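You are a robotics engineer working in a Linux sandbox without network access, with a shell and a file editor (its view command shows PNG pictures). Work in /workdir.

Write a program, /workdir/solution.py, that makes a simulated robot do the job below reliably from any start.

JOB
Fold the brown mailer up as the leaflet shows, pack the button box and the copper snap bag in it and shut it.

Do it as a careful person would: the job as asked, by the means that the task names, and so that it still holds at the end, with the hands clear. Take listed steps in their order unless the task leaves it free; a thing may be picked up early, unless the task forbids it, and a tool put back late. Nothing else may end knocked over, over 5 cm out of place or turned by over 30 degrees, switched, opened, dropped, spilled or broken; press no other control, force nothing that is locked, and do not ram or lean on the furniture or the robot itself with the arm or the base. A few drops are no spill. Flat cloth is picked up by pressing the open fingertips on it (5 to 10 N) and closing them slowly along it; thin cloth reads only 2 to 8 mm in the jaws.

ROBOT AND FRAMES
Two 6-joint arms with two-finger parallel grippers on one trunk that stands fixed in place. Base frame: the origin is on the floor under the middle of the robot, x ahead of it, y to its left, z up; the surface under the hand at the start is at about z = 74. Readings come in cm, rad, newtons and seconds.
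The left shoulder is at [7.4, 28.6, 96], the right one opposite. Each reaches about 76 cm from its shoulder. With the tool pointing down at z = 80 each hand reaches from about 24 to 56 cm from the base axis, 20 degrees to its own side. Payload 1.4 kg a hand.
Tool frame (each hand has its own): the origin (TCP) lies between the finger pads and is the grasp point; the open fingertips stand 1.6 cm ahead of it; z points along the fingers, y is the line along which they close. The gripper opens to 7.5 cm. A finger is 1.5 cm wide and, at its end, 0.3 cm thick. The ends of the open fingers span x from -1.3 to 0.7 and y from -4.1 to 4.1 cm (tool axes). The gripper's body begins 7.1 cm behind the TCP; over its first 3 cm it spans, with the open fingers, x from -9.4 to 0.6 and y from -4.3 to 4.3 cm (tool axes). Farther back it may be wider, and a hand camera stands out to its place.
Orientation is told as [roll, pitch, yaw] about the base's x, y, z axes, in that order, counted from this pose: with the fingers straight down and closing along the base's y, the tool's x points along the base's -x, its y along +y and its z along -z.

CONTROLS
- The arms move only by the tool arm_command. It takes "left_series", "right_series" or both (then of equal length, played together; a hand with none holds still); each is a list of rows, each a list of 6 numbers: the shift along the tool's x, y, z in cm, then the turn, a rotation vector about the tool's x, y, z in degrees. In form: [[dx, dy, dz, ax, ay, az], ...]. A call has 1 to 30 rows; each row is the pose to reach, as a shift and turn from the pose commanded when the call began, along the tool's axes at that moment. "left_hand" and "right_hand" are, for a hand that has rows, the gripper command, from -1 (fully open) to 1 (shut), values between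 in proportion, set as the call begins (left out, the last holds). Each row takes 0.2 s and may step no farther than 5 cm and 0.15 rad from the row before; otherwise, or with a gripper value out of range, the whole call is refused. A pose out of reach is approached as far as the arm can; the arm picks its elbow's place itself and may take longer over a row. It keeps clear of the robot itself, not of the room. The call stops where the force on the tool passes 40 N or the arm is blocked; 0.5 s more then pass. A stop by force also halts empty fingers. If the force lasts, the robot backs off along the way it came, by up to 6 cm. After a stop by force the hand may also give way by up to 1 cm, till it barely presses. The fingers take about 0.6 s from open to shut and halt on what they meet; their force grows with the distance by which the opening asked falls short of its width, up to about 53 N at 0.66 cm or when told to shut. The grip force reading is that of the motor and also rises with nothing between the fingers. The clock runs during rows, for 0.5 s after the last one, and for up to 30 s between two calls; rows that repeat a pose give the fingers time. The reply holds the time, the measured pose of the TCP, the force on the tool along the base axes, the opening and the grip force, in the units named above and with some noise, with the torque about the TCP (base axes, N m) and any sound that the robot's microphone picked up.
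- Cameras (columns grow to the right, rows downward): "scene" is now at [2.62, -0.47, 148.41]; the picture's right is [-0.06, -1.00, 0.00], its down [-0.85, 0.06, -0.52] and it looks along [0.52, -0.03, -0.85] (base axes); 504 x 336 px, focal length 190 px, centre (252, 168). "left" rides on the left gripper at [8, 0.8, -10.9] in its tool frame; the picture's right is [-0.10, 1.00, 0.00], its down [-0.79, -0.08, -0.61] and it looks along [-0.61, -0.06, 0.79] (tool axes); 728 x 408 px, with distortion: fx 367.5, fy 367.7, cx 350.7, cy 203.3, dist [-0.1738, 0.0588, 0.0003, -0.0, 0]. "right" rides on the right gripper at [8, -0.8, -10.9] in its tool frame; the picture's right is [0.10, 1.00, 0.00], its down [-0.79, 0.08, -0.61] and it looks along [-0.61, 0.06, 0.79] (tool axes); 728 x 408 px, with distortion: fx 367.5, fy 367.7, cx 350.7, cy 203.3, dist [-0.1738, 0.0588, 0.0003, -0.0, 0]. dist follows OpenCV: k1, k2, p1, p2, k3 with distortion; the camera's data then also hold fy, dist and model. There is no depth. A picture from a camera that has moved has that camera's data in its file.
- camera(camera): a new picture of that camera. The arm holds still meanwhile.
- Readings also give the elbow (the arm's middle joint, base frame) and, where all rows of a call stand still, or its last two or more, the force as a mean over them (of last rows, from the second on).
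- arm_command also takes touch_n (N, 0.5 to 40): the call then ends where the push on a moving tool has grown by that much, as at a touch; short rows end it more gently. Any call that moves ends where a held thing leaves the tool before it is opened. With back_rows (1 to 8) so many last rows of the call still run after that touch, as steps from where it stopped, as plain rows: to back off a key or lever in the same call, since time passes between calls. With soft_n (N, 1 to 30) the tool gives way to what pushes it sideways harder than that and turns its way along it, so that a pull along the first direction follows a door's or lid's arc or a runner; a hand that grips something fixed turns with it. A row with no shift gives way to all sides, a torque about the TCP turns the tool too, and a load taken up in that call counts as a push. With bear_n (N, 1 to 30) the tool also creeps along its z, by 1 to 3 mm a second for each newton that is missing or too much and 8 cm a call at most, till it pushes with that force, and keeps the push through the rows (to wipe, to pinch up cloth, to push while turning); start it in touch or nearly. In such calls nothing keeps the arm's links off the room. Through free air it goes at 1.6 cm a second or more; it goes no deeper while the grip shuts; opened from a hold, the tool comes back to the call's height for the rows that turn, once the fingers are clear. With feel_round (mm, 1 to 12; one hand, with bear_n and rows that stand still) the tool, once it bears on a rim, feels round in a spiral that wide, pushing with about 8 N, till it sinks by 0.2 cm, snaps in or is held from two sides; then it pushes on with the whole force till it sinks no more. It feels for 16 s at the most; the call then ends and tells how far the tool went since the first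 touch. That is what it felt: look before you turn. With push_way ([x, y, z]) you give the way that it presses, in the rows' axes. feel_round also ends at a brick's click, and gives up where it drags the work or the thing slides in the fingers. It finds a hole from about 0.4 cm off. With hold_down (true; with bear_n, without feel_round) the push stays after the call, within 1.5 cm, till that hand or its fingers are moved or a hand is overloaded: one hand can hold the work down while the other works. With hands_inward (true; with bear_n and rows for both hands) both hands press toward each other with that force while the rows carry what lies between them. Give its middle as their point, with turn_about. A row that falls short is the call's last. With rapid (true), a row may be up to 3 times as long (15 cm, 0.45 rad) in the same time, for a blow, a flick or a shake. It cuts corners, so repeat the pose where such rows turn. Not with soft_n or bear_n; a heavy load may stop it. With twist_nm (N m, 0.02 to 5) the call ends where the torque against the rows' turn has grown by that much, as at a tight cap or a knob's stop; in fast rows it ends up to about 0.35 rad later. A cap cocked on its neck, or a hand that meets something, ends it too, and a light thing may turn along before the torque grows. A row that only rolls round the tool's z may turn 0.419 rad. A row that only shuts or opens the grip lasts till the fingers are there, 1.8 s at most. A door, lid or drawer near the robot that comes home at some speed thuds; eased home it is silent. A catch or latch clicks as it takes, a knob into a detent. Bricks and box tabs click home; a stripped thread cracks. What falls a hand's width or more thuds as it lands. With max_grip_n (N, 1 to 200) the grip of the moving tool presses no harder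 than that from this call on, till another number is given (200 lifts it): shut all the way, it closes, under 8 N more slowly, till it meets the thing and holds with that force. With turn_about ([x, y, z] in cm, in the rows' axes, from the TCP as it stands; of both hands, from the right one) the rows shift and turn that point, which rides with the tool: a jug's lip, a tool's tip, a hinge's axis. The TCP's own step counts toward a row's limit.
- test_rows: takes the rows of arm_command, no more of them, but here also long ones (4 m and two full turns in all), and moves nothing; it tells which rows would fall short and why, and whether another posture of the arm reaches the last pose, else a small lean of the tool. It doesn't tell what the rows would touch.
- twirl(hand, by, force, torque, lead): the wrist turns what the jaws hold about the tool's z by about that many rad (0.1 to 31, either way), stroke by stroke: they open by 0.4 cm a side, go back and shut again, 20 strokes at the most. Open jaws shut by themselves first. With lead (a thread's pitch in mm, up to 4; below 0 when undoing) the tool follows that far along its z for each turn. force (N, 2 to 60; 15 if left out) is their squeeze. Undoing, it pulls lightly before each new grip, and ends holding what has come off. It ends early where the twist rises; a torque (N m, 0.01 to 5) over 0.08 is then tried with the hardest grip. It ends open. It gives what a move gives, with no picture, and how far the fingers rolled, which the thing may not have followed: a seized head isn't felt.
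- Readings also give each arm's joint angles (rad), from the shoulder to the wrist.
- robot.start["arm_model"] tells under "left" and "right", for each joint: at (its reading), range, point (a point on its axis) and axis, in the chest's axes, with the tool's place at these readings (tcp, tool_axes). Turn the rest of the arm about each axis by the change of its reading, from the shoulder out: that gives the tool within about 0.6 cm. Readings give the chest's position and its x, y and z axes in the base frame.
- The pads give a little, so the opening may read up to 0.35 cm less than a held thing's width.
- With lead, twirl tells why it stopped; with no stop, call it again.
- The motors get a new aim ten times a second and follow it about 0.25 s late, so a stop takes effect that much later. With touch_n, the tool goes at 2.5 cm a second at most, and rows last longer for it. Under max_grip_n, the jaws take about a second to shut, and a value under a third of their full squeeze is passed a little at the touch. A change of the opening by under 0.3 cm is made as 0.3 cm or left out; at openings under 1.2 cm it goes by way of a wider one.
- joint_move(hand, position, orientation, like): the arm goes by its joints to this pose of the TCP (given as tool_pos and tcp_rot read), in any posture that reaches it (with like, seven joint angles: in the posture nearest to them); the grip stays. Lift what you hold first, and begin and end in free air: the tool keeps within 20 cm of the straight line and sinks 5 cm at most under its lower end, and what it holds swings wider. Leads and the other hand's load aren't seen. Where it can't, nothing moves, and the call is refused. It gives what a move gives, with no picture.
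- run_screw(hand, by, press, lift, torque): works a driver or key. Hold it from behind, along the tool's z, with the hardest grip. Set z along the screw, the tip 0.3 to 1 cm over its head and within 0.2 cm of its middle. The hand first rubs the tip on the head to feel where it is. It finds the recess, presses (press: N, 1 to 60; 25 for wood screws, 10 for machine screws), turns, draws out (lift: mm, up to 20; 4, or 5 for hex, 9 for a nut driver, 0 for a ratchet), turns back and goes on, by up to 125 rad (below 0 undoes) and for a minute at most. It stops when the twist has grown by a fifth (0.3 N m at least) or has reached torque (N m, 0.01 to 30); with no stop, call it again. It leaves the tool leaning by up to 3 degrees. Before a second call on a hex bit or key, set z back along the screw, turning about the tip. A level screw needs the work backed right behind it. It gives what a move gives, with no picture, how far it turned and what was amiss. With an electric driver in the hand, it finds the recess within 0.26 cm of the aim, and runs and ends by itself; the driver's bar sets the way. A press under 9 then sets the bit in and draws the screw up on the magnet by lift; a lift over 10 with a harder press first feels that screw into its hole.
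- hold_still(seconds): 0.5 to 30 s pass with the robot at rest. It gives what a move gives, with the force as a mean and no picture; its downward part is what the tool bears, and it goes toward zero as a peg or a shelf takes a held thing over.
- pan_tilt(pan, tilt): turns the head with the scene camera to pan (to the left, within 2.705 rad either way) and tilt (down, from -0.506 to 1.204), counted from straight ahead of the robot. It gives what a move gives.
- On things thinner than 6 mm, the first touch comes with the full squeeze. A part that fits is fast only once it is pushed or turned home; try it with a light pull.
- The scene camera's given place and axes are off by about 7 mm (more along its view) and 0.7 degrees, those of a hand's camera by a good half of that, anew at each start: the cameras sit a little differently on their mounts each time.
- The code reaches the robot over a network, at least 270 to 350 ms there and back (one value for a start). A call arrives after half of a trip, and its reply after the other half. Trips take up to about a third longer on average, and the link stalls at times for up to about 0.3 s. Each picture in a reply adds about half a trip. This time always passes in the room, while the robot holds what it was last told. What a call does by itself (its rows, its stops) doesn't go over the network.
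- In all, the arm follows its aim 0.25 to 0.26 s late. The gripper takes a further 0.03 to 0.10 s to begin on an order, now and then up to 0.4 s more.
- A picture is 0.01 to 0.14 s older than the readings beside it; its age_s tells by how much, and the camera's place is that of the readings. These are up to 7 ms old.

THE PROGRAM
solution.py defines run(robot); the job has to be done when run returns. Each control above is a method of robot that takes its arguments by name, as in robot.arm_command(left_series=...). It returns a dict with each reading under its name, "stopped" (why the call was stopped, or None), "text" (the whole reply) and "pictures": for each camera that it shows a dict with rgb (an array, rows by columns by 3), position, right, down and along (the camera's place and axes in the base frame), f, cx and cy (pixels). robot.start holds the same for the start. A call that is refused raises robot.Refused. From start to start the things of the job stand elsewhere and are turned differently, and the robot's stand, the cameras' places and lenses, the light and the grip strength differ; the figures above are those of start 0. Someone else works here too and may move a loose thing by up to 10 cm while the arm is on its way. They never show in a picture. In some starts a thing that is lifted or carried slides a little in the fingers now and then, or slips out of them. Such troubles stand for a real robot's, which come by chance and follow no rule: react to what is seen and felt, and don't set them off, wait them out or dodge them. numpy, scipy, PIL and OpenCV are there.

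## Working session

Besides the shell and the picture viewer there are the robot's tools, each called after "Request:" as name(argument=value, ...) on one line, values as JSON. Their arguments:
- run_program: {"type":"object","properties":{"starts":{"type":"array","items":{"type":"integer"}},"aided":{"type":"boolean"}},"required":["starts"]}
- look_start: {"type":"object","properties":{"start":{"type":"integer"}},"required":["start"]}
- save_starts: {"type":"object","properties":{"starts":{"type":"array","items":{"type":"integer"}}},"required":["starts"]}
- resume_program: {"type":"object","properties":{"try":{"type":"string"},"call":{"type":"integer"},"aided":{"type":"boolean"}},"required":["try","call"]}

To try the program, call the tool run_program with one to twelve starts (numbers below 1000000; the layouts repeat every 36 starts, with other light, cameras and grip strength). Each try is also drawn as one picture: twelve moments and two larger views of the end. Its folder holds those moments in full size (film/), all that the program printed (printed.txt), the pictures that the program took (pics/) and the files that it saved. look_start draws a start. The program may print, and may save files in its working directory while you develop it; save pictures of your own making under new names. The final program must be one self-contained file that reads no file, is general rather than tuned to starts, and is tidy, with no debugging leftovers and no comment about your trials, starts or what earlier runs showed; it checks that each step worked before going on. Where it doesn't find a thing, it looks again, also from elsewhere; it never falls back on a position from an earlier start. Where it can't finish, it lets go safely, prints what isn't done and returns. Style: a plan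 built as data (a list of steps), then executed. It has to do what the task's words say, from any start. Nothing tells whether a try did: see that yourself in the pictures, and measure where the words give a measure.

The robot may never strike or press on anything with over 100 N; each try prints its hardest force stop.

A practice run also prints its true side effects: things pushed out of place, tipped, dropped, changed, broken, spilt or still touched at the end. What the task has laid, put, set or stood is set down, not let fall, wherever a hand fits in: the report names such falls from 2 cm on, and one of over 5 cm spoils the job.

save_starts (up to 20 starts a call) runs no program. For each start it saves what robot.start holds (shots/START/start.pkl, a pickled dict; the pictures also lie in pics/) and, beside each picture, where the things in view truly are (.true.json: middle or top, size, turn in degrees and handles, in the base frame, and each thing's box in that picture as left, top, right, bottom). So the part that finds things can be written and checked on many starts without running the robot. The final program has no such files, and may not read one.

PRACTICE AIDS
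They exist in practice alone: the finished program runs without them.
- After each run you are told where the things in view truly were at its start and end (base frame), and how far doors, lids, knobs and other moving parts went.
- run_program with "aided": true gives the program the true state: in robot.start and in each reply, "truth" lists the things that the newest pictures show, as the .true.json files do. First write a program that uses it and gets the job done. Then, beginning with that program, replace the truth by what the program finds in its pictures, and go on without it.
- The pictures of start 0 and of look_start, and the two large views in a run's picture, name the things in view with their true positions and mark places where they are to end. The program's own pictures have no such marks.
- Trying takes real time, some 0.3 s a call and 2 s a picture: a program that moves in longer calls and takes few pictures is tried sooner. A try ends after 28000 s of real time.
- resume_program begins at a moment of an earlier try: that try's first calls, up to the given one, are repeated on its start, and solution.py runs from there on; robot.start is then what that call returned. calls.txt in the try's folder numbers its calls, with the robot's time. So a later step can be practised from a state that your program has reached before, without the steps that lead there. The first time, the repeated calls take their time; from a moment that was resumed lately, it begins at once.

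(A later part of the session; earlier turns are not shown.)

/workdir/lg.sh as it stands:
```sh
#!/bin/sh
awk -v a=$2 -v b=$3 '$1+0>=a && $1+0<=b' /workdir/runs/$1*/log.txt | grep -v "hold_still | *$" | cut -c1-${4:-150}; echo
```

Request:
run_program(starts=[0,24,3,12,22,9], aided=true)

```text
start 0: the program ran to its end; ended at 734 s after 346 calls; force stops 1, the hardest at 40 N; side effects: none; picture: runs/089_start0/film.png
truly, at the start (base frame, cm): brown mailer middle [50.9, -8.9, 74.1], turned 96.0 degrees; button box middle [39.8, -39.4, 74.9], turned 35.0 degrees; brown mailer inside top [50.5, -9.0, 74.3], turned 96.0 degrees; copper snap bag middle [42.7, 19.9, 74.9], turned -64.0 degrees; brown mailer left lid wing middle [35.8, -20.6, 74.1], turned to 0.0 degrees (shut 90.0, open 0.0); brown mailer left back ear middle [44.0, -20.5, 74.1], turned to 0.0 degrees (shut 90.0, open 0.0); brown mailer right lid wing middle [33.6, -0.8, 74.1], turned to 0.0 degrees (shut 90.0, open 0.0); brown mailer lid middle [34.7, -10.7, 74.1], turned to -0.0 degrees (shut 90.0, open 0.0); brown mailer left inner wall middle [52.9, -27.4, 74.1], turned to -0.0 degrees (shut 90.0, open 0.0); brown mailer tuck flap middle [27.1, -11.5, 74.1], turned to -0.0 degrees (shut 90.0, open 0.0); brown mailer left wall top middle [52.5, -24.1, 74.1], turned to -0.0 degrees (shut 90.0, open 0.0); brown mailer left outer wall middle [52.2, -20.7, 74.1], turned to -0.0 degrees (shut 90.0, open 0.0); brown mailer back wall middle [42.7, -9.8, 74.1], turned to -0.0 degrees (shut 90.0, open 0.0); brown mailer right back ear middle [41.7, 0.9, 74.1], turned to 0.0 degrees (shut 90.0, open 0.0); brown mailer right wall top middle [49.2, 6.3, 74.1], turned to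 -0.0 degrees (shut 90.0, open 0.0); brown mailer right inner wall middle [48.8, 9.6, 74.1], turned to -0.0 degrees (shut 90.0, open 0.0)
truly, at the end (base frame, cm): brown mailer middle [43.5, 0.5, 74.1], turned -89.0 degrees; button box middle [39.8, -39.4, 74.9], turned 35.0 degrees; brown mailer inside top [43.9, 0.5, 74.3], turned -89.0 degrees; copper snap bag middle [53.1, 34.2, 75.1]; brown mailer right inner wall middle [43.6, -9.4, 80.4], turned to 72.2 degrees (shut 90.0, open 0.0); brown mailer right wall top middle [43.6, -12.2, 79.2], turned to 40.1 degrees (shut 90.0, open 0.0); brown mailer left lid wing middle [50.7, 10.5, 85.0], turned to 1.1 degrees (shut 90.0, open 0.0); brown mailer right lid wing middle [50.9, -9.4, 85.0], turned to 1.2 degrees (shut 90.0, open 0.0); brown mailer left front ear middle [40.3, 9.2, 77.2], turned to 82.6 degrees (shut 90.0, open 0.0); brown mailer right front ear middle [40.5, -8.3, 77.2], turned to 84.4 degrees (shut 90.0, open 0.0); brown mailer tuck flap middle [51.3, 0.6, 92.5], turned to 22.8 degrees (shut 90.0, open 0.0); brown mailer right outer wall middle [43.6, -10.3, 76.5], turned to 50.6 degrees (shut 90.0, open 0.0); brown mailer left inner wall middle [43.3, 19.1, 74.2], turned to -0.0 degrees (shut 90.0, open 0.0); brown mailer left wall top middle [43.3, 15.8, 74.2], turned to 0.0 degrees (shut 90.0, open 0.0); brown mailer left back ear middle [46.9, 9.0, 77.4], turned to 88.9 degrees (shut 90.0, open 0.0); brown mailer right back ear middle [47.1, -8.4, 77.4], turned to 79.8 degrees (shut 90.0, open 0.0)
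truly, parts that move: brown mailer left lid wing turns from 90 (shut) to 0 (open) degrees: 0 at the start, -0.1 to 2.7 on the way, 1.1 at the end; brown mailer left back ear turns from 90 (shut) to 0 (open) degrees: 0 at the start, -20.6 to 153.1 on the way, 88.9 at the end; brown mailer right lid wing turns from 90 (shut) to 0 (open) degrees: 0 at the start, -0.1 to 1.5 on the way, 1.2 at the end; brown mailer lid turns from 90 (shut) to 0 (open) degrees: -0 at the start, -6.7 to 9.5 on the way, -0 at the end; brown mailer left inner wall turns from 90 (shut) to 0 (open) degrees: -0 at the start, -0 to -0 on the way, -0 at the end; brown mailer tuck flap turns from 90 (shut) to 0 (open) degrees: -0 at the start, -0 to 53.1 on the way, 22.8 at the end; brown mailer left wall top turns from 90 (shut) to 0 (open) degrees: -0 at the start, -0 to 0.1 on the way, 0 at the end; brown mailer left outer wall turns from 90 (shut) to 0 (open) degrees: -0 at the start, -0 to 5 on the way, 0.2 at the end
[20] edge 33 far 74 M 51.6,-9.3,96.2 G 0.7,-0.4,0.2
Stopped: could not roll the right wall in.  Not done: roll the right wall in; roll the left wall in; pack the button box; pack the copper snap bag; shut the lid; press the lid home.
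last: [346] turn box to face robot:  moved -0.1,0.7,1.2  t=734

start 24: the program ran to its end; ended at 694 s after 334 calls; force stops 0; side effects: none; picture: runs/089_start24/film.png
truly, at the start (base frame, cm): brown mailer middle [45.8, -5.1, 74.1], turned -87.0 degrees; button box middle [59.3, -34.9, 74.9], turned 127.0 degrees; brown mailer inside top [46.2, -5.1, 74.3], turned -87.0 degrees; copper snap bag middle [69.8, 17.9, 74.9], turned -75.0 degrees; knurled mast rod middle [41.5, -61.0, 81.0], turned -90.0 degrees; plain mast rod middle [41.5, -66.5, 81.0], turned -90.0 degrees; peg block middle [41.5, -66.0, 75.2], turned -90.0 degrees; teal thread cone middle [51.5, -59.2, 79.6], turned 120.0 degrees; black thumb nut middle [41.5, -71.5, 76.1], turned -90.0 degrees; orange thread cone middle [51.5, -68.5, 79.6], turned -20.0 degrees; purple thread cone middle [61.0, -59.2, 79.6], turned 50.0 degrees; yellow thread cone middle [61.0, -68.5, 79.6], turned -90.0 degrees; brown mailer left inner wall middle [44.8, 13.4, 74.1], turned to -0.0 degrees (shut 90.0, open 0.0); brown mailer right inner wall middle [46.7, -23.7, 74.1], turned to -0.0 degrees (shut 90.0, open 0.0); brown mailer left wall top middle [45.0, 10.2, 74.1], turned to -0.0 degrees (shut 90.0, open 0.0); brown mailer right wall top middle [46.6, -20.4, 74.1], turned to -0.0 degrees (shut 90.0, open 0.0)
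truly, at the end (base frame, cm): brown mailer middle [44.3, -0.8, 74.1], turned -90.0 degrees; button box middle [59.3, -34.9, 74.9], turned 127.0 degrees; brown mailer inside top [44.7, -0.8, 74.3], turned -90.0 degrees; copper snap bag middle [69.8, 17.9, 74.9], turned -75.0 degrees; brown mailer right inner wall middle [44.4, -10.6, 80.5], turned to 71.8 degrees (shut 90.0, open 0.0); brown mailer right wall top middle [44.4, -13.4, 79.3], turned to 39.3 degrees (shut 90.0, open 0.0); brown mailer right lid wing middle [51.4, -10.7, 85.1], turned to 1.2 degrees (shut 90.0, open 0.0); brown mailer left lid wing middle [51.3, 9.1, 85.1], turned to 1.1 degrees (shut 90.0, open 0.0); brown mailer right front ear middle [41.4, -9.5, 77.1], turned to 85.4 degrees (shut 90.0, open 0.0); brown mailer tuck flap middle [51.9, -0.8, 92.6], turned to 19.2 degrees (shut 90.0, open 0.0); brown mailer right outer wall middle [44.4, -11.6, 76.6], turned to 51.6 degrees (shut 90.0, open 0.0); brown mailer left front ear middle [41.3, 7.9, 77.1], turned to 84.0 degrees (shut 90.0, open 0.0); brown mailer left inner wall middle [44.3, 17.7, 74.2], turned to -0.0 degrees (shut 90.0, open 0.0); brown mailer right back ear middle [47.8, -9.7, 77.4], turned to 79.9 degrees (shut 90.0, open 0.0); brown mailer left wall top middle [44.3, 14.4, 74.2], turned to 0.0 degrees (shut 90.0, open 0.0); brown mailer front wall middle [39.1, -0.9, 77.2], turned to 88.4 degrees (shut 90.0, open 0.0)
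truly, parts that move: brown mailer left inner wall turns from 90 (shut) to 0 (open) degrees: -0 at the start, -0 to -0 on the way, -0 at the end; brown mailer right inner wall turns from 90 (shut) to 0 (open) degrees: -0 at the start, -0 to 120.4 on the way, 71.8 at the end; brown mailer left wall top turns from 90 (shut) to 0 (open) degrees: -0 at the start, -0 to 0.1 on the way, 0 at the end; brown mailer right wall top turns from 90 (shut) to 0 (open) degrees: -0 at the start, -0 to 71.2 on the way, 39.3 at the end; brown mailer left front ear turns from 90 (shut) to 0 (open) degrees: -0 at the start, -28.9 to 144.6 on the way, 84 at the end; brown mailer right front ear turns from 90 (shut) to 0 (open) degrees: -0 at the start, -28.9 to 146.4 on the way, 85.4 at the end; brown mailer right outer wall turns from 90 (shut) to 0 (open) degrees: -0 at the start, -0 to 90.4 on the way, 51.6 at the end; brown mailer front wall turns from 90 (shut) to 0 (open) degrees: 0 at the start, 0 to 148.9 on the way, 88.4 at the end
[20] edge 34 far 77 M 45.0,-5.4,-87.2 G -0.8,-0.3,-0.2
Stopped: could not roll the right wall in.  Not done: roll the right wall in; roll the left wall in; pack the button box; pack the copper snap bag; shut the lid; press the lid home.
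last: [334] roll right wall in: 52 39 72 moved -0.0,0.2,0.0  t=694

start 3: the program ran to its end; ended at 372 s after 177 calls; force stops 0; side effects: none; picture: runs/089_start3/film.png
truly, at the start (base frame, cm): brown mailer middle [30.9, 4.5, 74.1], turned -61.0 degrees; button box middle [43.1, -25.6, 74.9], turned 154.0 degrees; brown mailer inside top [31.3, 4.7, 74.3], turned -61.0 degrees; copper snap bag middle [36.8, 31.6, 74.9], turned 73.0 degrees; brown mailer right front ear middle [29.2, -8.8, 74.1], turned to -0.0 degrees (shut 90.0, open 0.0); brown mailer left back ear middle [32.7, 17.8, 74.1], turned to 0.0 degrees (shut 90.0, open 0.0); brown mailer left lid wing middle [40.2, 21.1, 74.1], turned to 0.0 degrees (shut 90.0, open 0.0); brown mailer right wall top middle [38.4, -8.8, 74.1], turned to -0.0 degrees (shut 90.0, open 0.0); brown mailer right outer wall middle [36.8, -5.9, 74.1], turned to -0.0 degrees (shut 90.0, open 0.0); brown mailer back wall middle [38.1, 8.5, 74.1], turned to -0.0 degrees (shut 90.0, open 0.0); brown mailer right inner wall middle [40.0, -11.7, 74.1], turned to -0.0 degrees (shut 90.0, open 0.0); brown mailer lid middle [45.1, 12.5, 74.1], turned to -0.0 degrees (shut 90.0, open 0.0); brown mailer left outer wall middle [25.1, 14.9, 74.1], turned to -0.0 degrees (shut 90.0, open 0.0); brown mailer left wall top middle [23.4, 17.8, 74.1], turned to -0.0 degrees (shut 90.0, open 0.0); brown mailer front wall middle [23.8, 0.5, 74.1], turned to 0.0 degrees (shut 90.0, open 0.0); brown mailer left inner wall middle [21.8, 20.7, 74.1], turned to -0.0 degrees (shut 90.0, open 0.0)
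truly, at the end (base frame, cm): brown mailer middle [45.7, 1.9, 79.1], turned -63.0 degrees; button box middle [54.4, -28.0, 74.9], turned -178.0 degrees; brown mailer inside top [45.3, 1.7, 78.9], turned -63.0 degrees; copper snap bag middle [41.5, 40.2, 74.9]; brown mailer left inner wall middle [37.3, 18.5, 79.1], turned to -0.6 degrees (shut 90.0, open 0.0); brown mailer left wall top middle [38.8, 15.5, 79.0], turned to -0.5 degrees (shut 90.0, open 0.0); brown mailer left outer wall middle [40.3, 12.5, 79.0], turned to 0.4 degrees (shut 90.0, open 0.0); brown mailer left back ear middle [33.7, 7.8, 78.0], turned to -10.3 degrees (shut 90.0, open 0.0); brown mailer right lid wing middle [36.0, -14.1, 75.4], turned to -0.0 degrees (shut 90.0, open 0.0); brown mailer right back ear middle [43.3, -11.3, 78.0], turned to -10.1 degrees (shut 90.0, open 0.0); brown mailer tuck flap middle [25.5, -8.2, 76.0], turned to -57.8 degrees (shut 90.0, open 0.0); brown mailer left front ear middle [46.7, 14.4, 77.1], turned to -8.4 degrees (shut 90.0, open 0.0); brown mailer lid middle [31.5, -5.2, 75.4], turned to -2.3 degrees (shut 90.0, open 0.0); brown mailer back wall middle [38.5, -1.7, 77.5], turned to 9.8 degrees (shut 90.0, open 0.0); brown mailer left lid wing middle [27.1, 3.7, 75.4], turned to -0.1 degrees (shut 90.0, open 0.0); brown mailer right outer wall middle [51.0, -8.8, 79.0], turned to 0.6 degrees (shut 90.0, open 0.0)
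truly, parts that move: brown mailer right front ear turns from 90 (shut) to 0 (open) degrees: -0 at the start, -27.8 to -0 on the way, -8.5 at the end; brown mailer left back ear turns from 90 (shut) to 0 (open) degrees: 0 at the start, -23.8 to 0.2 on the way, -10.3 at the end; brown mailer left lid wing turns from 90 (shut) to 0 (open) degrees: 0 at the start, -0.1 to 0.1 on the way, -0.1 at the end; brown mailer right wall top turns from 90 (shut) to 0 (open) degrees: -0 at the start, -0 to 0.2 on the way, -0 at the end; brown mailer right outer wall turns from 90 (shut) to 0 (open) degrees: -0 at the start, -0 to 0.7 on the way, 0.6 at the end; brown mailer back wall turns from 90 (shut) to 0 (open) degrees: -0 at the start, -3.5 to 146.4 on the way, 9.8 at the end; brown mailer right inner wall turns from 90 (shut) to 0 (open) degrees: -0 at the start, -0.1 to -0 on the way, -0.1 at the end; brown mailer lid turns from 90 (shut) to 0 (open) degrees: -0 at the start, -9 to 13.2 on the way, -2.3 at the end
[20] edge 21 far 64 M 30.0,4.6,-61.0 G -0.9,0.1,-0.0
Stopped: could not turn the box to face the robot.  Not done: fold the left ears in; fold the right ears in; roll the right wall in; roll the left wall in; pack the button box; pack the copper snap bag; shut the lid; press the lid home.
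last: [177] turn box to face robot:  moved -1.2,2.1,27.0  t=371

start 12: the program ran to its end; ended at 820 s after 388 calls; force stops 0; side effects: none; picture: runs/089_start12/film.png
truly, at the start (base frame, cm): brown mailer middle [46.1, -0.3, 74.1], turned 101.0 degrees; button box middle [53.2, -28.8, 74.9], turned 8.0 degrees; brown mailer inside top [45.8, -0.4, 74.3], turned 101.0 degrees; copper snap bag middle [34.0, 31.4, 74.9], turned 3.0 degrees; knurled mast rod middle [31.5, -46.0, 81.0], turned -90.0 degrees; plain mast rod middle [31.5, -51.5, 81.0], turned -90.0 degrees; peg block middle [31.5, -51.0, 75.2], turned -90.0 degrees; black thumb nut middle [31.5, -56.5, 76.1], turned -90.0 degrees; brown mailer right back ear middle [36.1, 8.6, 74.1], turned to 0.0 degrees (shut 90.0, open 0.0); teal thread cone middle [41.5, -44.2, 79.6], turned 120.0 degrees; brown mailer right lid wing middle [28.3, 6.2, 74.1], turned to 0.0 degrees (shut 90.0, open 0.0); orange thread cone middle [41.5, -53.5, 79.6], turned -20.0 degrees; brown mailer right wall top middle [43.1, 14.7, 74.1], turned to -0.0 degrees (shut 90.0, open 0.0); brown mailer right outer wall middle [43.8, 11.3, 74.1], turned to -0.0 degrees (shut 90.0, open 0.0); brown mailer right inner wall middle [42.5, 17.9, 74.1], turned to -0.0 degrees (shut 90.0, open 0.0); brown mailer back wall middle [38.1, -1.9, 74.1], turned to -0.0 degrees (shut 90.0, open 0.0)
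truly, at the end (base frame, cm): brown mailer middle [44.3, -0.3, 74.1], turned -91.0 degrees; button box middle [53.2, -29.7, 74.9], turned 19.0 degrees; brown mailer inside top [44.7, -0.3, 74.3], turned -91.0 degrees; copper snap bag middle [40.4, 39.2, 74.9]; brown mailer right inner wall middle [44.1, -10.1, 80.6], turned to 72.4 degrees (shut 90.0, open 0.0); brown mailer right wall top middle [44.1, -12.9, 79.3], turned to 36.4 degrees (shut 90.0, open 0.0); brown mailer right lid wing middle [50.5, -10.3, 85.1], turned to 1.1 degrees (shut 90.0, open 0.0); brown mailer left lid wing middle [50.7, 9.6, 85.1], turned to 1.1 degrees (shut 90.0, open 0.0); brown mailer right front ear middle [41.0, -8.9, 77.2], turned to 85.1 degrees (shut 90.0, open 0.0); brown mailer left front ear middle [41.2, 8.5, 77.2], turned to 84.7 degrees (shut 90.0, open 0.0); brown mailer right outer wall middle [44.1, -11.0, 76.5], turned to 51.3 degrees (shut 90.0, open 0.0); brown mailer left inner wall middle [44.5, 18.3, 74.3], turned to 0.6 degrees (shut 90.0, open 0.0); brown mailer left wall top middle [44.4, 15.0, 74.2], turned to 0.7 degrees (shut 90.0, open 0.0); brown mailer tuck flap middle [53.2, -0.4, 91.3], turned to -63.6 degrees (shut 90.0, open 0.0); brown mailer right back ear middle [47.7, -9.2, 77.4], turned to 79.4 degrees (shut 90.0, open 0.0); brown mailer left back ear middle [47.9, 8.7, 77.4], turned to 77.1 degrees (shut 90.0, open 0.0)
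truly, parts that move: brown mailer right back ear turns from 90 (shut) to 0 (open) degrees: 0 at the start, -21.4 to 136.6 on the way, 79.4 at the end; brown mailer right lid wing turns from 90 (shut) to 0 (open) degrees: 0 at the start, -0.1 to 1.4 on the way, 1.1 at the end; brown mailer right wall top turns from 90 (shut) to 0 (open) degrees: -0 at the start, -0.1 to 66 on the way, 36.4 at the end; brown mailer right outer wall turns from 90 (shut) to 0 (open) degrees: -0 at the start, -0 to 90.5 on the way, 51.3 at the end; brown mailer right inner wall turns from 90 (shut) to 0 (open) degrees: -0 at the start, -0.1 to 121.8 on the way, 72.4 at the end; brown mailer back wall turns from 90 (shut) to 0 (open) degrees: -0 at the start, -0 to 145.5 on the way, 78.7 at the end; brown mailer left lid wing turns from 90 (shut) to 0 (open) degrees: 0 at the start, -0.2 to 3.2 on the way, 1.1 at the end; brown mailer left back ear turns from 90 (shut) to 0 (open) degrees: 0 at the start, -21.4 to 133.4 on the way, 77.1 at the end
[20] edge 23 far 68 M 45.5,0.0,101.9 G -0.6,0.3,0.9
Stopped: could not roll the right wall in.  Not done: roll the right wall in; roll the left wall in; pack the button box; pack the copper snap bag; shut the lid; press the lid home.
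last: [388] turn box to face robot:  moved 0.0,0.2,-0.1  t=820

start 22: the program ran to its end; ended at 767 s after 346 calls; force stops 0; side effects: none; picture: runs/089_start22/film.png
truly, at the start (base frame, cm): brown mailer middle [48.0, -5.4, 74.1], turned -93.0 degrees; button box middle [65.2, -25.1, 74.9], turned 59.0 degrees; brown mailer inside top [48.4, -5.4, 74.3], turned -93.0 degrees; copper snap bag middle [35.9, 25.4, 74.9], turned -5.0 degrees; brown mailer right front ear middle [39.4, -15.6, 74.1], turned to -0.0 degrees (shut 90.0, open 0.0); brown mailer left front ear middle [40.6, 5.8, 74.1], turned to -0.0 degrees (shut 90.0, open 0.0); brown mailer right wall top middle [47.2, -20.6, 74.1], turned to -0.0 degrees (shut 90.0, open 0.0); brown mailer right outer wall middle [47.3, -17.3, 74.1], turned to -0.0 degrees (shut 90.0, open 0.0); brown mailer right inner wall middle [47.0, -23.9, 74.1], turned to -0.0 degrees (shut 90.0, open 0.0); brown mailer front wall middle [39.9, -4.9, 74.1], turned to -0.0 degrees (shut 90.0, open 0.0); brown mailer left outer wall middle [48.7, 6.5, 74.1], turned to -0.0 degrees (shut 90.0, open 0.0); brown mailer left wall top middle [48.9, 9.9, 74.1], turned to -0.0 degrees (shut 90.0, open 0.0); brown mailer left inner wall middle [49.1, 13.2, 74.1], turned to 0.0 degrees (shut 90.0, open 0.0); brown mailer right back ear middle [55.5, -16.6, 74.1], turned to 0.0 degrees (shut 90.0, open 0.0); brown mailer left back ear middle [56.7, 4.9, 74.1], turned to 0.0 degrees (shut 90.0, open 0.0); brown mailer back wall middle [56.2, -5.9, 74.1], turned to -0.0 degrees (shut 90.0, open 0.0)
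truly, at the end (base frame, cm): brown mailer right wall top middle [43.1, -9.4, 80.3], turned to 87.8 degrees (shut 90.0, open 0.0); brown mailer left wall top middle [43.8, 7.7, 80.3], turned to 89.6 degrees (shut 90.0, open 0.0); brown mailer right outer wall middle [43.1, -9.7, 77.2], turned to 89.5 degrees (shut 90.0, open 0.0); brown mailer right lid wing middle [43.3, -8.4, 77.8], turned to 93.5 degrees (shut 90.0, open 0.0); brown mailer right inner wall middle [43.1, -9.0, 77.3], turned to 91.5 degrees (shut 90.0, open 0.0); brown mailer left outer wall middle [43.9, 8.0, 77.2], turned to 89.5 degrees (shut 90.0, open 0.0); brown mailer left lid wing middle [43.9, 6.8, 77.8], turned to 92.1 degrees (shut 90.0, open 0.0); brown mailer left inner wall middle [43.8, 7.3, 77.3], turned to 89.7 degrees (shut 90.0, open 0.0); brown mailer lid middle [43.5, -0.8, 80.0], turned to 91.5 degrees (shut 90.0, open 0.0); brown mailer front wall middle [38.3, -0.6, 77.2], turned to 89.2 degrees (shut 90.0, open 0.0); brown mailer tuck flap middle [38.6, -0.6, 77.1], turned to 88.1 degrees (shut 90.0, open 0.0); brown mailer back wall middle [48.6, -1.1, 77.2], turned to 91.2 degrees (shut 90.0, open 0.0)
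truly, parts that move: brown mailer right front ear turns from 90 (shut) to 0 (open) degrees: -0 at the start, -27.8 to 146.7 on the way, 89.4 at the end; brown mailer left front ear turns from 90 (shut) to 0 (open) degrees: -0 at the start, -27.8 to 143.6 on the way, 89.4 at the end; brown mailer right wall top turns from 90 (shut) to 0 (open) degrees: -0 at the start, -0 to 90.6 on the way, 87.8 at the end; brown mailer right outer wall turns from 90 (shut) to 0 (open) degrees: -0 at the start, -0.1 to 90.4 on the way, 89.5 at the end; brown mailer right inner wall turns from 90 (shut) to 0 (open) degrees: -0 at the start, -0 to 119 on the way, 91.5 at the end; brown mailer front wall turns from 90 (shut) to 0 (open) degrees: -0 at the start, -0 to 148.4 on the way, 89.2 at the end; brown mailer left outer wall turns from 90 (shut) to 0 (open) degrees: -0 at the start, -0 to 90.4 on the way, 89.5 at the end; brown mailer left wall top turns from 90 (shut) to 0 (open) degrees: -0 at the start, -0 to 99.5 on the way, 89.6 at the end
[20] edge 29 far 75 M 46.9,-5.3,-93.2 G -1.1,0.1,-0.2
The mailer is folded, packed and shut.
last: [346] press lid home: 92 88 moved -0.0,-0.0,-0.0  t=767

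start 9: the program ran to its end; ended at 736 s after 345 calls; force stops 3, the hardest at 40 N; side effects: none; picture: runs/089_start9/film.png
truly, at the start (base frame, cm): brown mailer middle [39.7, -0.1, 74.1], turned -117.0 degrees; button box middle [52.3, -25.9, 74.9], turned 83.0 degrees; brown mailer inside top [40.1, -0.3, 74.3], turned -117.0 degrees; copper snap bag middle [37.3, 23.6, 74.9], turned 139.0 degrees; knurled mast rod middle [31.5, -56.0, 81.0], turned -90.0 degrees; plain mast rod middle [31.5, -61.5, 81.0], turned -90.0 degrees; teal thread cone middle [41.5, -54.2, 79.6], turned 120.0 degrees; orange thread cone middle [41.5, -63.5, 79.6], turned -20.0 degrees; brown mailer left front ear middle [37.3, 13.1, 74.1], turned to -0.0 degrees (shut 90.0, open 0.0); peg block middle [31.5, -61.0, 75.2], turned -90.0 degrees; brown mailer front wall middle [32.4, 3.5, 74.1], turned to 0.0 degrees (shut 90.0, open 0.0); black thumb nut middle [31.5, -66.5, 76.1], turned -90.0 degrees; purple thread cone middle [51.0, -54.2, 79.6], turned 50.0 degrees; brown mailer left outer wall middle [45.0, 10.5, 74.1], turned to -0.0 degrees (shut 90.0, open 0.0); brown mailer left wall top middle [46.5, 13.5, 74.1], turned to -0.0 degrees (shut 90.0, open 0.0); yellow thread cone middle [51.0, -63.5, 79.6], turned -90.0 degrees
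truly, at the end (base frame, cm): brown mailer left wall top middle [44.9, 8.2, 80.3], turned to 87.0 degrees (shut 90.0, open 0.0); brown mailer right wall top middle [44.6, -8.8, 80.3], turned to 81.3 degrees (shut 90.0, open 0.0); brown mailer left lid wing middle [45.0, 7.4, 77.9], turned to 89.0 degrees (shut 90.0, open 0.0); brown mailer left outer wall middle [44.9, 8.5, 77.2], turned to 89.5 degrees (shut 90.0, open 0.0); brown mailer left inner wall middle [44.9, 7.8, 77.3], turned to 92.3 degrees (shut 90.0, open 0.0); brown mailer right lid wing middle [44.7, -7.8, 77.9], turned to 95.3 degrees (shut 90.0, open 0.0); brown mailer right outer wall middle [44.5, -9.2, 77.2], turned to 89.6 degrees (shut 90.0, open 0.0); brown mailer right inner wall middle [44.6, -8.5, 77.4], turned to 98.0 degrees (shut 90.0, open 0.0); brown mailer lid middle [44.8, -0.3, 80.2], turned to 90.2 degrees (shut 90.0, open 0.0); brown mailer tuck flap middle [39.9, -0.2, 77.4], turned to 89.4 degrees (shut 90.0, open 0.0); brown mailer front wall middle [39.6, -0.2, 77.2], turned to 89.2 degrees (shut 90.0, open 0.0); brown mailer back wall middle [49.8, -0.4, 77.2], turned to 90.9 degrees (shut 90.0, open 0.0); teal thread cone middle [41.5, -54.2, 79.6], turned 120.0 degrees; knurled mast rod middle [31.5, -56.0, 81.0], turned -90.0 degrees
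truly, parts that move: brown mailer left front ear turns from 90 (shut) to 0 (open) degrees: -0 at the start, -27.8 to 145.4 on the way, 89.4 at the end; brown mailer front wall turns from 90 (shut) to 0 (open) degrees: 0 at the start, 0 to 148.4 on the way, 89.2 at the end; brown mailer left outer wall turns from 90 (shut) to 0 (open) degrees: -0 at the start, -0 to 90.4 on the way, 89.5 at the end; brown mailer left wall top turns from 90 (shut) to 0 (open) degrees: -0 at the start, -0 to 99.6 on the way, 87 at the end; brown mailer left inner wall turns from 90 (shut) to 0 (open) degrees: -0 at the start, -0 to 118.8 on the way, 92.3 at the end; brown mailer right inner wall turns from 90 (shut) to 0 (open) degrees: -0 at the start, -0 to 118.9 on the way, 98 at the end; brown mailer right wall top turns from 90 (shut) to 0 (open) degrees: -0 at the start, -0 to 90.7 on the way, 81.3 at the end; brown mailer right outer wall turns from 90 (shut) to 0 (open) degrees: -0 at the start, -0 to 90.4 on the way, 89.6 at the end
[20] edge 24 far 67 M 38.9,-0.2,-116.4 G -0.8,-0.1,0.6
The mailer is folded, packed and shut.
last: [345] press lid home: 90 89 moved -0.0,-0.0,-0.0  t=736
```

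```bash
cd /workdir; for d in runs/089_*; do echo $d; cat $d/steps.txt; done
```

```text
runs/089_start0
[31] move copper snap bag o:   
[40] lay blank sideways:  moved -0.5,2.0,-3.5 
[49] lay blank sideways:  moved -0.5,0.9,0.2 
[60] lift tuck flap: 12 moved -0.0,0.3,-0.0 
[71] lift tuck flap: 26 moved -0.0,-0.4,-0.0 
[82] lift front wall: 6 moved 0.1,-0.2,-0.0 
[93] lift front wall: 16 moved -0.0,0.4,-0.0 
[115] fold front and back wa: 86 86 -0 23 moved -0.0,1.3,4.0 
[127] turn box to face robot:  moved 0.1,-0.4,-0.1 
[139] turn box to face robot:  moved -0.1,-0.1,1.2 
[161] fold left ears in: 83 89 moved 0.0,0.6,-0.0 
[183] fold right ears in: 84 80 moved -0.1,0.3,1.0 
[202] fold right wall up: 49 39 11 moved 0.1,-0.0,1.0 
[224] roll right wall in: 52 40 65 moved -0.1,0.3,0.0 
[246] roll right wall in: 52 40 70 moved 0.0,0.1,1.0 
[268] roll right wall in: 52 40 71 moved 0.2,0.6,1.0 
[290] roll right wall in: 52 40 72 moved -0.2,0.4,1.0 
[312] roll right wall in: 52 40 72 moved -0.1,0.3,1.0 
[334] roll right wall in: 52 40 72 moved 0.1,0.4,1.0 
[346] turn box to face robot:  moved -0.1,0.7,1.2 
runs/089_start12
[39] move copper snap bag o:   
[48] lay blank sideways:  moved 0.3,1.9,-3.7 
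[57] lay blank sideways:  moved 0.5,0.6,-3.1 
[68] lift tuck flap: 14 moved -0.0,0.3,0.0 
[79] lift front wall: 5 moved 0.0,-0.2,-1.0 
[90] lift front wall: 14 moved -0.0,0.2,0.0 
[111] fold front and back wa: 87 86 -1 13 moved 0.1,0.5,2.0 
[123] turn box to face robot:  moved 14.4,14.9,-38.0 
[135] turn box to face robot:  moved 14.4,16.7,-44.1 
[147] turn box to face robot:  moved 0.5,-1.0,-0.1 
[169] fold left ears in: 85 4 moved 0.4,0.3,0.0 
[186] fold left ears in: 85 5 moved 0.3,0.4,0.0 
[203] fold left ears in: 85 78 moved 0.3,0.5,-1.0 
[225] fold right ears in: 85 80 moved -0.2,0.4,1.0 
[244] fold right wall up: 49 36 18 moved 0.4,0.4,0.0 
[266] roll right wall in: 51 36 66 moved -0.0,0.1,1.0 
[288] roll right wall in: 52 36 70 moved -0.2,0.4,1.0 
[310] roll right wall in: 52 36 71 moved -0.1,0.4,1.0 
[332] roll right wall in: 52 36 72 moved -0.1,0.3,-0.0 
[354] roll right wall in: 52 36 72 moved 0.0,0.3,1.0 
[376] roll right wall in: 52 36 72 moved -0.1,0.5,1.0 
[388] turn box to face robot:  moved 0.0,0.2,-0.1 
runs/089_start22
[31] move copper snap bag o:   
[40] lay blank sideways:  moved 1.9,0.1,5.8 
[51] lift tuck flap: 18 moved 0.0,0.2,-0.0 
[62] lift front wall: 14 moved -0.0,-0.1,-0.0 
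[83] fold front and back wa: 88 87 -0 16 moved 0.1,0.9,1.0 
[95] turn box to face robot:  moved 0.0,-0.5,-1.3 
[107] turn box to face robot:  moved 0.2,-0.3,-0.7 
[129] fold left ears in: 84 81 moved -0.0,-0.0,-1.0 
[151] fold right ears in: 85 85 moved 0.0,-0.1,-0.0 
[170] fold right wall up: 49 48 2 moved 0.5,-0.0,-1.0 
[193] roll right wall in: 90 89 90 moved 0.1,-0.4,0.0 
[212] fold left wall up: 49 52 2 moved -0.1,-0.1,-1.0 
[234] roll left wall in: 90 91 89 moved 0.1,0.0,-1.0 
[246] turn box to face robot:  moved 0.1,-0.0,-1.2 
[266] pack button box:  moved -0.5,0.7,-0.0 
[285] pack copper snap bag:  moved 0.3,0.1,-0.0 
[307] fold right wing and tu: 0 55 94 moved -0.1,-0.2,-1.0 
[324] fold left wing: 0 54 92 moved -0.0,-0.0,0.0 
[337] shut lid: 88 92 moved 0.8,-1.4,-1.0 
[346] press lid home: 92 88 moved -0.0,-0.0,-0.0 
runs/089_start24
[29] lay blank sideways:  moved -0.4,-0.5,-3.3 
[38] lay blank sideways:  moved -1.9,-1.7,-6.2 
[49] lift tuck flap: 11 moved -0.0,0.1,0.0 
[60] lift tuck flap: 23 moved 0.0,-0.3,0.0 
[71] lift front wall: 10 moved 0.0,-0.1,0.0 
[82] lift front wall: 18 moved -0.0,-0.0,0.0 
[103] fold front and back wa: 89 87 -0 19 moved -0.1,0.8,-1.0 
[115] turn box to face robot:  moved 0.1,-0.5,-0.4 
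[127] turn box to face robot:  moved 0.1,-0.2,0.0 
[139] turn box to face robot:  moved -0.1,-0.3,-0.2 
[161] fold left ears in: 84 84 moved 0.1,-0.1,-1.0 
[183] fold right ears in: 85 80 moved 0.1,0.1,0.0 
[202] fold right wall up: 49 36 10 moved 0.6,0.1,0.0 
[224] roll right wall in: 52 39 65 moved -0.0,-0.0,0.0 
[246] roll right wall in: 52 39 69 moved 0.1,-0.1,0.0 
[268] roll right wall in: 52 39 71 moved 0.1,-0.2,0.0 
[290] roll right wall in: 52 39 71 moved 0.1,0.2,0.0 
[312] roll right wall in: 52 39 72 moved 0.1,0.1,1.0 
[334] roll right wall in: 52 39 72 moved -0.0,0.2,0.0 
runs/089_start3
[31] move button box out of:   
[42] move copper snap bag o:   
[51] lay blank sideways:  moved -2.4,0.7,-6.0 
[62] lift tuck flap: 16 moved -0.0,0.2,-0.0 
[73] lift front wall: 13 moved 0.0,-0.1,-0.0 
[84] lift front wall: 24 moved -0.0,0.2,1.0 
[105] fold front and back wa: 89 87 -0 14 moved 0.0,0.7,-1.0 
[117] turn box to face robot:  moved -12.8,15.1,32.8 
[129] turn box to face robot:  moved -5.5,-9.3,23.0 
[141] turn box to face robot:  moved -2.1,-0.9,25.0 
[153] turn box to face robot:  moved -1.6,0.0,26.0 
[165] turn box to face robot:  moved -1.4,1.0,27.0 
[177] turn box to face robot:  moved -1.2,2.1,27.0 
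runs/089_start9
[31] move button box out of:   
[42] move copper snap bag o:   
[51] lay blank sideways:  moved -0.4,-0.0,1.6 
[62] lift tuck flap: 16 moved 0.0,0.3,0.0 
[73] lift front wall: 14 moved 0.1,-0.1,0.0 
[94] fold front and back wa: 88 87 -0 14 moved 0.0,0.4,1.0 
[106] turn box to face robot:  moved -0.0,-0.6,0.2 
[118] turn box to face robot:  moved -0.2,-0.2,0.7 
[140] fold left ears in: 85 80 moved -0.0,0.2,-0.0 
[162] fold right ears in: 85 84 moved -0.1,0.1,1.0 
[181] fold right wall up: 49 48 2 moved 0.3,-0.1,-0.0 
[203] roll right wall in: 90 86 94 moved 0.1,0.0,-0.0 
[222] fold left wall up: 48 50 2 moved 0.1,-0.1,-0.0 
[244] roll left wall in: 90 91 88 moved -0.0,-0.0,-0.0 
[263] pack button box:  moved -0.0,-0.0,-0.0 
[282] pack copper snap bag:  moved -0.0,-0.0,-0.0 
[304] fold right wing and tu: -0 46 96 moved 0.0,-0.3,-0.0 
[321] fold left wing: 0 45 88 moved -0.0,-0.0,-0.0 
[334] shut lid: 90 90 moved 0.1,0.7,-0.0 
[345] press lid home: 90 89 moved -0.0,-0.0,-0.0 
```

```bash
cd /workdir; ./lg.sh 089_start24 184 224 170; ./lg.sh 089_start22 152 193 170
```

```text
184 407 l9 -7.9,-4.4,9.1 e1.1,1.0,-0.4 g2.6 F2 |  
185 409 l6 -4.0,-4.8,4.1 e-0.0,0.3,-0.4 g2.6 F4 |  
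186 410 l3 -4.2,-5.4,4.2 e-0.2,-0.2,-0.3 g0.2 F4 | fr=90 M=42.9,-0.1,-91.0 
187 412 l2 -4.3,-5.7,3.9 e-0.3,-0.5,-0.6 g0.2 F11 |  
188 415 r12 24.8,-0.1,6.9 e-0.2,0.9,-0.1 g0.0 F2 |  
189 416 l3 -4.2,-5.1,5.0 e0.2,0.1,0.1 g0.2 F5 | Lou=5 M=42.9,0.0,-91.0 
190 419 r9 20.5,-0.4,0.6 e0.2,0.6,-0.2 g0.0 F5 |  
191 420 l3 -4.7,-5.5,3.8 e-0.7,-0.4,-0.7 g0.2 F15 | fr=92 Lou=1 Rou=6 Rto=3 Rin=3 M=42.9,0.1,-91.0 
192 426 r21 5.6,-0.1,7.2 e0.2,0.9,0.5 g0.0 F4 | ba=81 Rou=90 Rto=65 Rin=24 Rbaea=90 Rfrea=90 Rwi=1 
193 429 hold_still | Rto=67 
194 433 r11 20.5,-2.6,12.9 e-0.5,-1.6,0.9 g0.0 F4 | Rto=36 Rin=10 Rfrea=88 
195 434 l3 -3.5,-4.7,5.0 e0.5,0.4,0.5 g0.2 F4 | fr=87 Rou=49 Rfrea=86 M=43.3,-0.6,-91.0 
196 435 l2 -3.6,-4.9,4.8 e0.4,0.3,0.3 g2.4 F3 | Rfrea=85 M=43.3,-0.7,-91.0 
197 437 l4 -10.7,-6.3,11.2 e-0.3,-1.1,0.4 g2.4 F3 |  
198 440 l12 -19.8,-13.9,26.6 e-1.4,-1.8,0.5 g0.0 F2 r12 20.8,-13.8,26.4 e2.1,-2.5,0.3 g0.0 F1 | Rbaea=80 
203 446 l9 -7.8,-4.2,9.2 e1.1,1.2,-0.2 g2.6 F3 |  
204 448 l6 -3.9,-4.9,4.2 e0.1,0.3,-0.3 g2.6 F4 |  
205 450 l3 -4.0,-5.3,4.5 e-0.0,-0.1,-0.0 g0.2 F4 | fr=90 ba=80 Rfrea=86 M=43.0,-0.7,-91.0 
206 451 l2 -4.3,-5.5,4.2 e-0.3,-0.3,-0.3 g0.2 F12 |  
207 458 r29 17.6,-1.8,8.4 e-0.3,-1.0,1.5 g5.0 F4 |  
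208 461 r14 9.5,-1.5,5.7 e2.8,-0.7,-0.4 g5.0 F7 | Rou=90 Rto=60 Rin=18 Rbaea=90 Rfrea=90 
209 464 r8 8.9,-0.7,4.9 e1.8,0.1,1.1 g5.0 F3 | Rto=66 Rin=65 M=43.0,-0.6,-91.0 
210 465 r2 7.3,-0.1,4.2 e-0.5,0.7,0.9 g3.8 F4 | fr=91 ba=81 Rin=80 
211 466 r2 8.0,-0.2,3.9 e-0.5,0.6,0.9 g2.8 F5 | Rto=67 Rin=93 
212 468 r4 8.5,-0.2,4.0 e-0.4,0.6,0.8 g1.4 F6 | fr=90 Rto=65 Rin=115 M=43.1,-0.6,-91.0 
213 470 r3 7.6,0.0,4.3 e-0.9,0.8,1.0 g0.9 F4 | Rto=60 Rin=119 
214 472 r4 9.4,-0.4,4.1 e0.3,0.4,1.0 g1.5 F9 | fr=91 Rto=71 Rin=109 
215 473 r4 7.4,-0.4,3.5 e-1.2,0.4,0.3 g3.0 F4 | Rou=89 Rto=59 Rin=102 Rbaea=89 Rfrea=89 
216 475 r4 7.9,-1.4,11.4 e0.4,-0.6,0.3 g3.0 F5 | Rou=52 Rto=39 Rin=65 Rbaea=80 Rfrea=87 
217 476 l3 -3.7,-4.9,4.9 e0.3,0.2,0.4 g0.2 F4 | fr=90 Rfrea=86 M=43.2,-0.7,-91.0 
218 478 l2 -3.8,-4.9,4.8 e0.2,0.3,0.3 g2.3 F3 | fr=89 Lou=0 M=43.3,-0.7,-91.0 
219 480 l4 -10.6,-6.3,11.0 e-0.2,-1.1,0.1 g2.3 F2 |  
220 483 l13 -20.4,-14.2,26.4 e-1.4,-2.0,0.3 g0.0 F2 r13 17.1,-14.2,27.3 e-1.0,-2.8,1.2 g0.0 F5 |  

152 360 l9 -8.0,-4.4,8.9 e0.9,0.8,-0.5 g2.6 F3 |  
153 362 l6 -4.0,-4.7,4.2 e0.0,0.5,-0.3 g2.6 F4 |  
154 364 l3 -4.1,-5.4,4.3 e-0.1,-0.2,-0.2 g0.3 F3 | fr=90 M=42.6,0.1,-95.0 
155 365 l2 -4.3,-5.5,3.9 e-0.3,-0.3,-0.6 g0.3 F15 |  
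156 369 r13 24.5,-0.1,7.2 e-0.5,0.9,0.2 g0.0 F3 |  
157 370 l3 -4.3,-5.0,5.2 e0.1,0.1,0.3 g0.3 F5 | fr=89 Lou=4 Lto=1 M=42.8,0.2,-96.0 
158 373 r9 20.4,-0.4,0.6 e0.1,0.6,-0.2 g0.0 F4 |  
159 374 l3 -4.8,-5.5,3.8 e-0.8,-0.4,-0.7 g0.3 F12 | fr=90 Lou=1 Rou=6 Rto=3 Rin=3 M=42.7,0.4,-95.0 
160 379 r21 5.8,-0.2,6.6 e0.3,0.8,-0.1 g0.0 F6 | ba=83 Rou=90 Rto=85 Rin=11 Rbaea=89 Rfrea=90 
161 383 hold_still | Rto=87 Rin=10 Rbaea=90 
162 386 r11 20.5,-2.4,12.7 e-0.5,-1.4,0.7 g0.0 F2 | Rto=48 Rin=2 Rfrea=86 M=42.7,0.3,-95.0 
163 388 l3 -3.6,-5.0,4.9 e0.4,0.1,0.4 g0.3 F4 | fr=88 M=42.7,-0.3,-96.0 
164 389 l2 -3.8,-5.2,4.6 e0.2,0.0,0.1 g2.4 F3 | Rfrea=85 M=42.7,-0.4,-96.0 
165 391 l4 -10.4,-6.3,11.0 e-0.1,-1.2,0.2 g2.4 F4 | Rou=49 
166 394 l13 -18.5,-14.6,26.5 e-1.1,-1.6,0.3 g0.0 F2 r13 21.9,-12.4,26.6 e2.3,-2.8,0.5 g0.0 F3 | Rbaea=85 
171 400 l9 -8.0,-4.5,9.0 e0.9,0.8,-0.5 g2.6 F2 |  
172 402 l6 -4.0,-4.8,4.3 e-0.0,0.4,-0.2 g2.6 F4 |  
173 404 l3 -4.2,-5.4,4.3 e-0.2,-0.3,-0.2 g0.3 F3 | fr=90 ba=82 Rou=48 Rfrea=86 M=42.4,-0.4,-96.0 
174 405 l2 -4.3,-5.7,4.0 e-0.3,-0.5,-0.5 g0.3 F13 |  
175 412 r30 17.4,-1.5,11.2 e-0.5,-0.7,4.3 g5.0 F2 | Rin=1 
176 413 r1 17.9,-0.8,6.7 e-0.0,0.0,-0.2 g5.0 F0 |  
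177 417 r15 10.2,-1.3,5.4 e3.5,-0.5,-0.7 g5.0 F10 | Rou=90 Rto=75 Rin=5 Rbaea=90 Rfrea=90 
178 419 r8 9.2,-0.6,5.0 e2.1,0.2,1.2 g5.0 F3 | ba=83 Rto=88 Rin=41 
179 420 r2 7.5,-0.2,4.4 e-0.4,0.6,1.1 g3.8 F5 | Rto=89 Rin=53 
180 422 r2 8.2,-0.1,4.1 e-0.3,0.7,1.0 g2.6 F3 | ba=84 Rto=90 Rin=72 
181 423 r4 8.7,-0.2,4.2 e-0.3,0.6,1.1 g1.5 F4 | Rto=69 Rin=111 
182 425 r3 7.7,0.1,4.3 e-0.8,0.9,1.0 g0.9 F4 | Lto=0 Rto=61 Rin=119 
183 427 r4 9.7,-0.4,4.1 e0.6,0.4,1.0 g1.5 F11 | Rto=91 Rin=90  click
184 428 r4 8.0,-0.5,3.5 e-0.7,0.3,0.3 g3.0 F3 | ba=88 Rto=89 Rbaea=89 Rfrea=89 
185 430 r4 8.1,-1.4,11.4 e0.5,-0.6,0.2 g3.0 F2 |  
186 432 l3 -3.9,-5.3,4.7 e0.1,-0.1,0.2 g0.3 F1 | M=42.3,-0.5,-96.0 
187 433 l2 -4.0,-5.1,4.6 e0.0,0.1,0.1 g2.4 F2 | Lou=0 
188 434 l4 -10.6,-6.3,11.0 e-0.2,-1.2,0.1 g2.4 F2 |  
189 438 l14 -18.9,-14.9,26.6 e-1.2,-1.7,0.5 g0.0 F3 r14 18.3,-11.7,27.1 e-0.9,-2.5,1.0 g0.0 F4 |  
```

```bash
cd /workdir; ./lg.sh 089_start3 106 129 190; ./lg.sh 089_start12 112 147 190; grep -n "" runs/089_start3/calls.txt | sed -n 106,116p | cut -c1-250
```

```text
106 248 l20 -2.8,-5.4,8.9 e1.2,-0.1,-0.7 g3.0 F3 | fr=88 ba=136 tu=-25 M=34.8,-2.5,-6.0 
107 250 l4 -3.3,-7.2,7.1 e0.7,-2.0,3.5 g3.0 F12 | ba=142 li=13 tu=-57 Lou=1 Lbaea=-14 Rbaea=-14 M=34.6,-0.6,-5.0 
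108 251 l3 -3.6,-6.6,5.2 e0.4,-1.4,1.6 g0.2 F6 | ba=143 li=12 tu=-100 Lou=0 Lto=-1 Lbaea=-17 Lfrea=-9 Rbaea=-17 Rfrea=-9 M=34.8,1.3,-5.0 
109 255 l14 1.2,6.3,4.6 e1.1,-0.1,0.8 g0.2 F5 | ba=142 li=2 tu=-103 Lfrea=-10 Rfrea=-4 M=49.9,2.9,-77.0 
110 256 l1 -3.8,-4.4,4.1 e0.2,0.8,0.5 g0.2 F4 | ba=143 tu=-104 Lfrea=-8 
111 262 l2 -3.8,-4.6,4.0 e0.2,0.7,0.4 g3.0 F2 | fr=90 ba=115 li=0 tu=-79 Lbaea=-10 Lfrea=-2 Rbaea=-10 M=53.4,3.5,-78.0 
112 264 l3 -4.9,-5.2,11.2 e-0.9,0.1,0.6 g3.0 F3 | ba=94 tu=-61 Lfrea=-4 Rfrea=-5 M=54.1,4.0,-79.0 
113 266 l10 -20.7,-8.4,26.9 e0.2,-1.3,0.7 g0.2 F5 r10 15.4,-14.2,26.4 e-0.2,0.0,0.2 g0.0 F1 | fr=87 ba=80 li=-2 tu=-60 Lfrea=-7 Rou=1 M=44.4,19.2,-45.0 
117 270 hold_still | M=44.4,19.2,-46.0 
118 272 l7 -3.9,-4.5,8.6 e0.1,0.8,-1.0 g3.0 F7 | fr=88 ba=86 li=0 Lto=0 Lin=-1 Rfrea=-8 M=36.9,12.7,-46.0 
119 274 l4 -3.6,-5.2,3.2 e0.4,0.2,-0.4 g3.0 F3 | fr=107 Lfrea=-5 Rfrea=-7 M=36.8,12.4,-43.0 
120 276 l3 -3.9,-5.3,3.5 e0.1,0.0,-0.1 g0.0 F3 | fr=99 Lfrea=-7 M=36.3,11.8,-43.0 
121 280 l16 6.2,-14.9,3.8 e-0.4,0.1,0.0 g0.0 F8 | fr=97 M=34.4,1.8,-68.0 
122 281 l1 -4.2,-5.3,3.5 e-0.2,0.1,-0.1 g0.0 F4 | fr=98 
123 282 l2 -4.0,-5.1,3.5 e0.0,0.2,-0.1 g3.0 F2 | M=32.8,1.5,-67.0 
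124 284 l3 -4.6,-5.9,11.1 e-0.6,-0.6,0.5 g3.0 F2 |  
125 286 l10 -18.0,-13.2,26.9 e0.6,-1.3,0.7 g0.0 F3 r10 18.4,-12.0,26.5 e-0.2,0.0,0.3 g0.0 F1 |  

112 274 r22 1.9,-6.8,8.0 e-2.1,-1.4,-1.6 g3.1 F5 | fr=86 ba=142 li=11 tu=-27 Lbaea=-11 Rbaea=-11 M=35.0,1.5,178.0 
113 275 r4 3.0,-6.8,5.7 e-1.0,-1.4,2.1 g3.1 F12 | fr=44 ba=144 li=31 tu=-46 Lbaea=-17 Lfrea=-5 Rbaea=-17 Rfrea=-7 M=33.9,-0.8,177.0 
114 278 r3 3.7,-5.9,5.0 e-0.3,-0.5,1.4 g0.2 F3 | fr=55 li=26 tu=-99 Lou=1 Lbaea=-18 Lfrea=-4 Rbaea=-18 Rfrea=-6 M=33.9,-0.3,178.0 
115 284 r29 -1.3,7.1,4.3 e-1.2,-0.5,0.5 g0.2 F5 | fr=69 ba=137 li=12 tu=-114 Lou=2 Lbaea=-10 Lfrea=-1 Rbaea=-10 M=50.5,-4.2,-96.0 
116 285 r1 3.8,-4.6,3.7 e-0.2,0.8,0.1 g0.2 F3 | tu=-117 Lfrea=0 M=50.4,-4.1,-96.0 
117 287 r2 4.0,-4.9,3.7 e0.0,0.5,0.1 g3.0 F3 | fr=76 ba=122 tu=-84 Lou=1 Rfrea=0 M=52.8,-4.6,-96.0 
118 288 r3 4.6,-5.5,10.9 e0.6,-0.1,0.3 g3.0 F2 | fr=77 ba=97 tu=-67 Lfrea=-2 Rfrea=-2 M=53.8,-4.9,-95.0 
119 291 l10 -17.0,-13.8,26.2 e-0.0,-0.3,0.0 g0.0 F1 r10 19.5,-9.9,27.1 e-0.5,-0.4,0.9 g0.2 F4 | fr=81 ba=82 li=8 tu=-64 Lfrea=-5 Rfrea=-5 M=43.9,-20.4,-134.0 box=53.0,-29.3,74.9,20.0 
123 294 hold_still | M=43.8,-20.4,-134.0 
124 297 r10 -3.8,-4.8,8.3 e0.2,0.9,-1.3 g3.0 F8 | ba=80 li=11 Lou=0 Lbaea=-9 M=45.4,-22.1,-134.0 
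125 299 r4 -4.2,-6.1,5.9 e-0.2,-0.4,2.3 g3.0 F12 | fr=75 
126 300 r3 -4.2,-6.4,3.8 e-0.2,-0.7,0.2 g0.0 F3 | fr=68 ba=79 M=45.4,-22.0,-134.0 
127 304 r16 -12.8,-21.2,3.8 e0.6,0.1,0.0 g0.0 F8 |  
128 305 r1 -4.0,-5.7,3.5 e0.0,0.0,-0.1 g0.0 F3 |  
129 307 r2 -4.0,-5.7,3.2 e0.0,0.0,-0.4 g3.0 F3 |  
130 308 r3 -3.5,-5.9,11.2 e0.5,-0.2,0.6 g3.0 F5 |  
131 312 l13 -18.7,-12.3,26.2 e-0.1,-0.3,-0.0 g0.0 F2 r13 17.8,-12.4,27.1 e-0.7,-0.4,0.9 g0.0 F5 |  
136 317 r7 4.2,-5.6,8.9 e0.2,0.9,-0.7 g3.0 F2 |  
137 319 r4 3.8,-6.3,3.3 e-0.2,0.1,-0.3 g3.0 F3 |  
138 320 r3 4.1,-6.2,3.7 e0.1,0.3,0.1 g0.2 F3 | fr=89 ba=78 M=44.9,-21.5,-134.0 
139 324 r16 -6.6,-18.3,3.8 e0.5,0.3,-0.0 g0.2 F7 | fr=90 ba=77 M=42.5,-0.6,-90.0 
140 326 r1 4.3,-6.4,3.7 e0.3,0.1,0.1 g0.2 F6 | M=42.5,-0.5,-90.0 
141 327 r2 4.2,-6.4,3.7 e0.2,0.1,0.1 g3.0 F4 | fr=85 
142 328 r3 4.5,-6.8,11.0 e0.5,-0.3,0.4 g3.0 F2 |  
143 331 l10 -18.6,-12.3,26.1 e-0.1,-0.3,-0.0 g0.0 F2 r10 18.0,-12.8,27.0 e-0.6,-0.8,0.8 g0.0 F2 |  

106:106 248.1 s arm_command
107:107 249.8 s arm_command
108:108 251.4 s arm_command
109:109 255.1 s arm_command
110:110 256.1 s arm_command
111:111 262.2 s arm_command
112:112 263.6 s arm_command
113:113 266.5 s arm_command
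114:114 266.8 s camera
115:115 267.3 s camera
116:116 267.9 s camera
```

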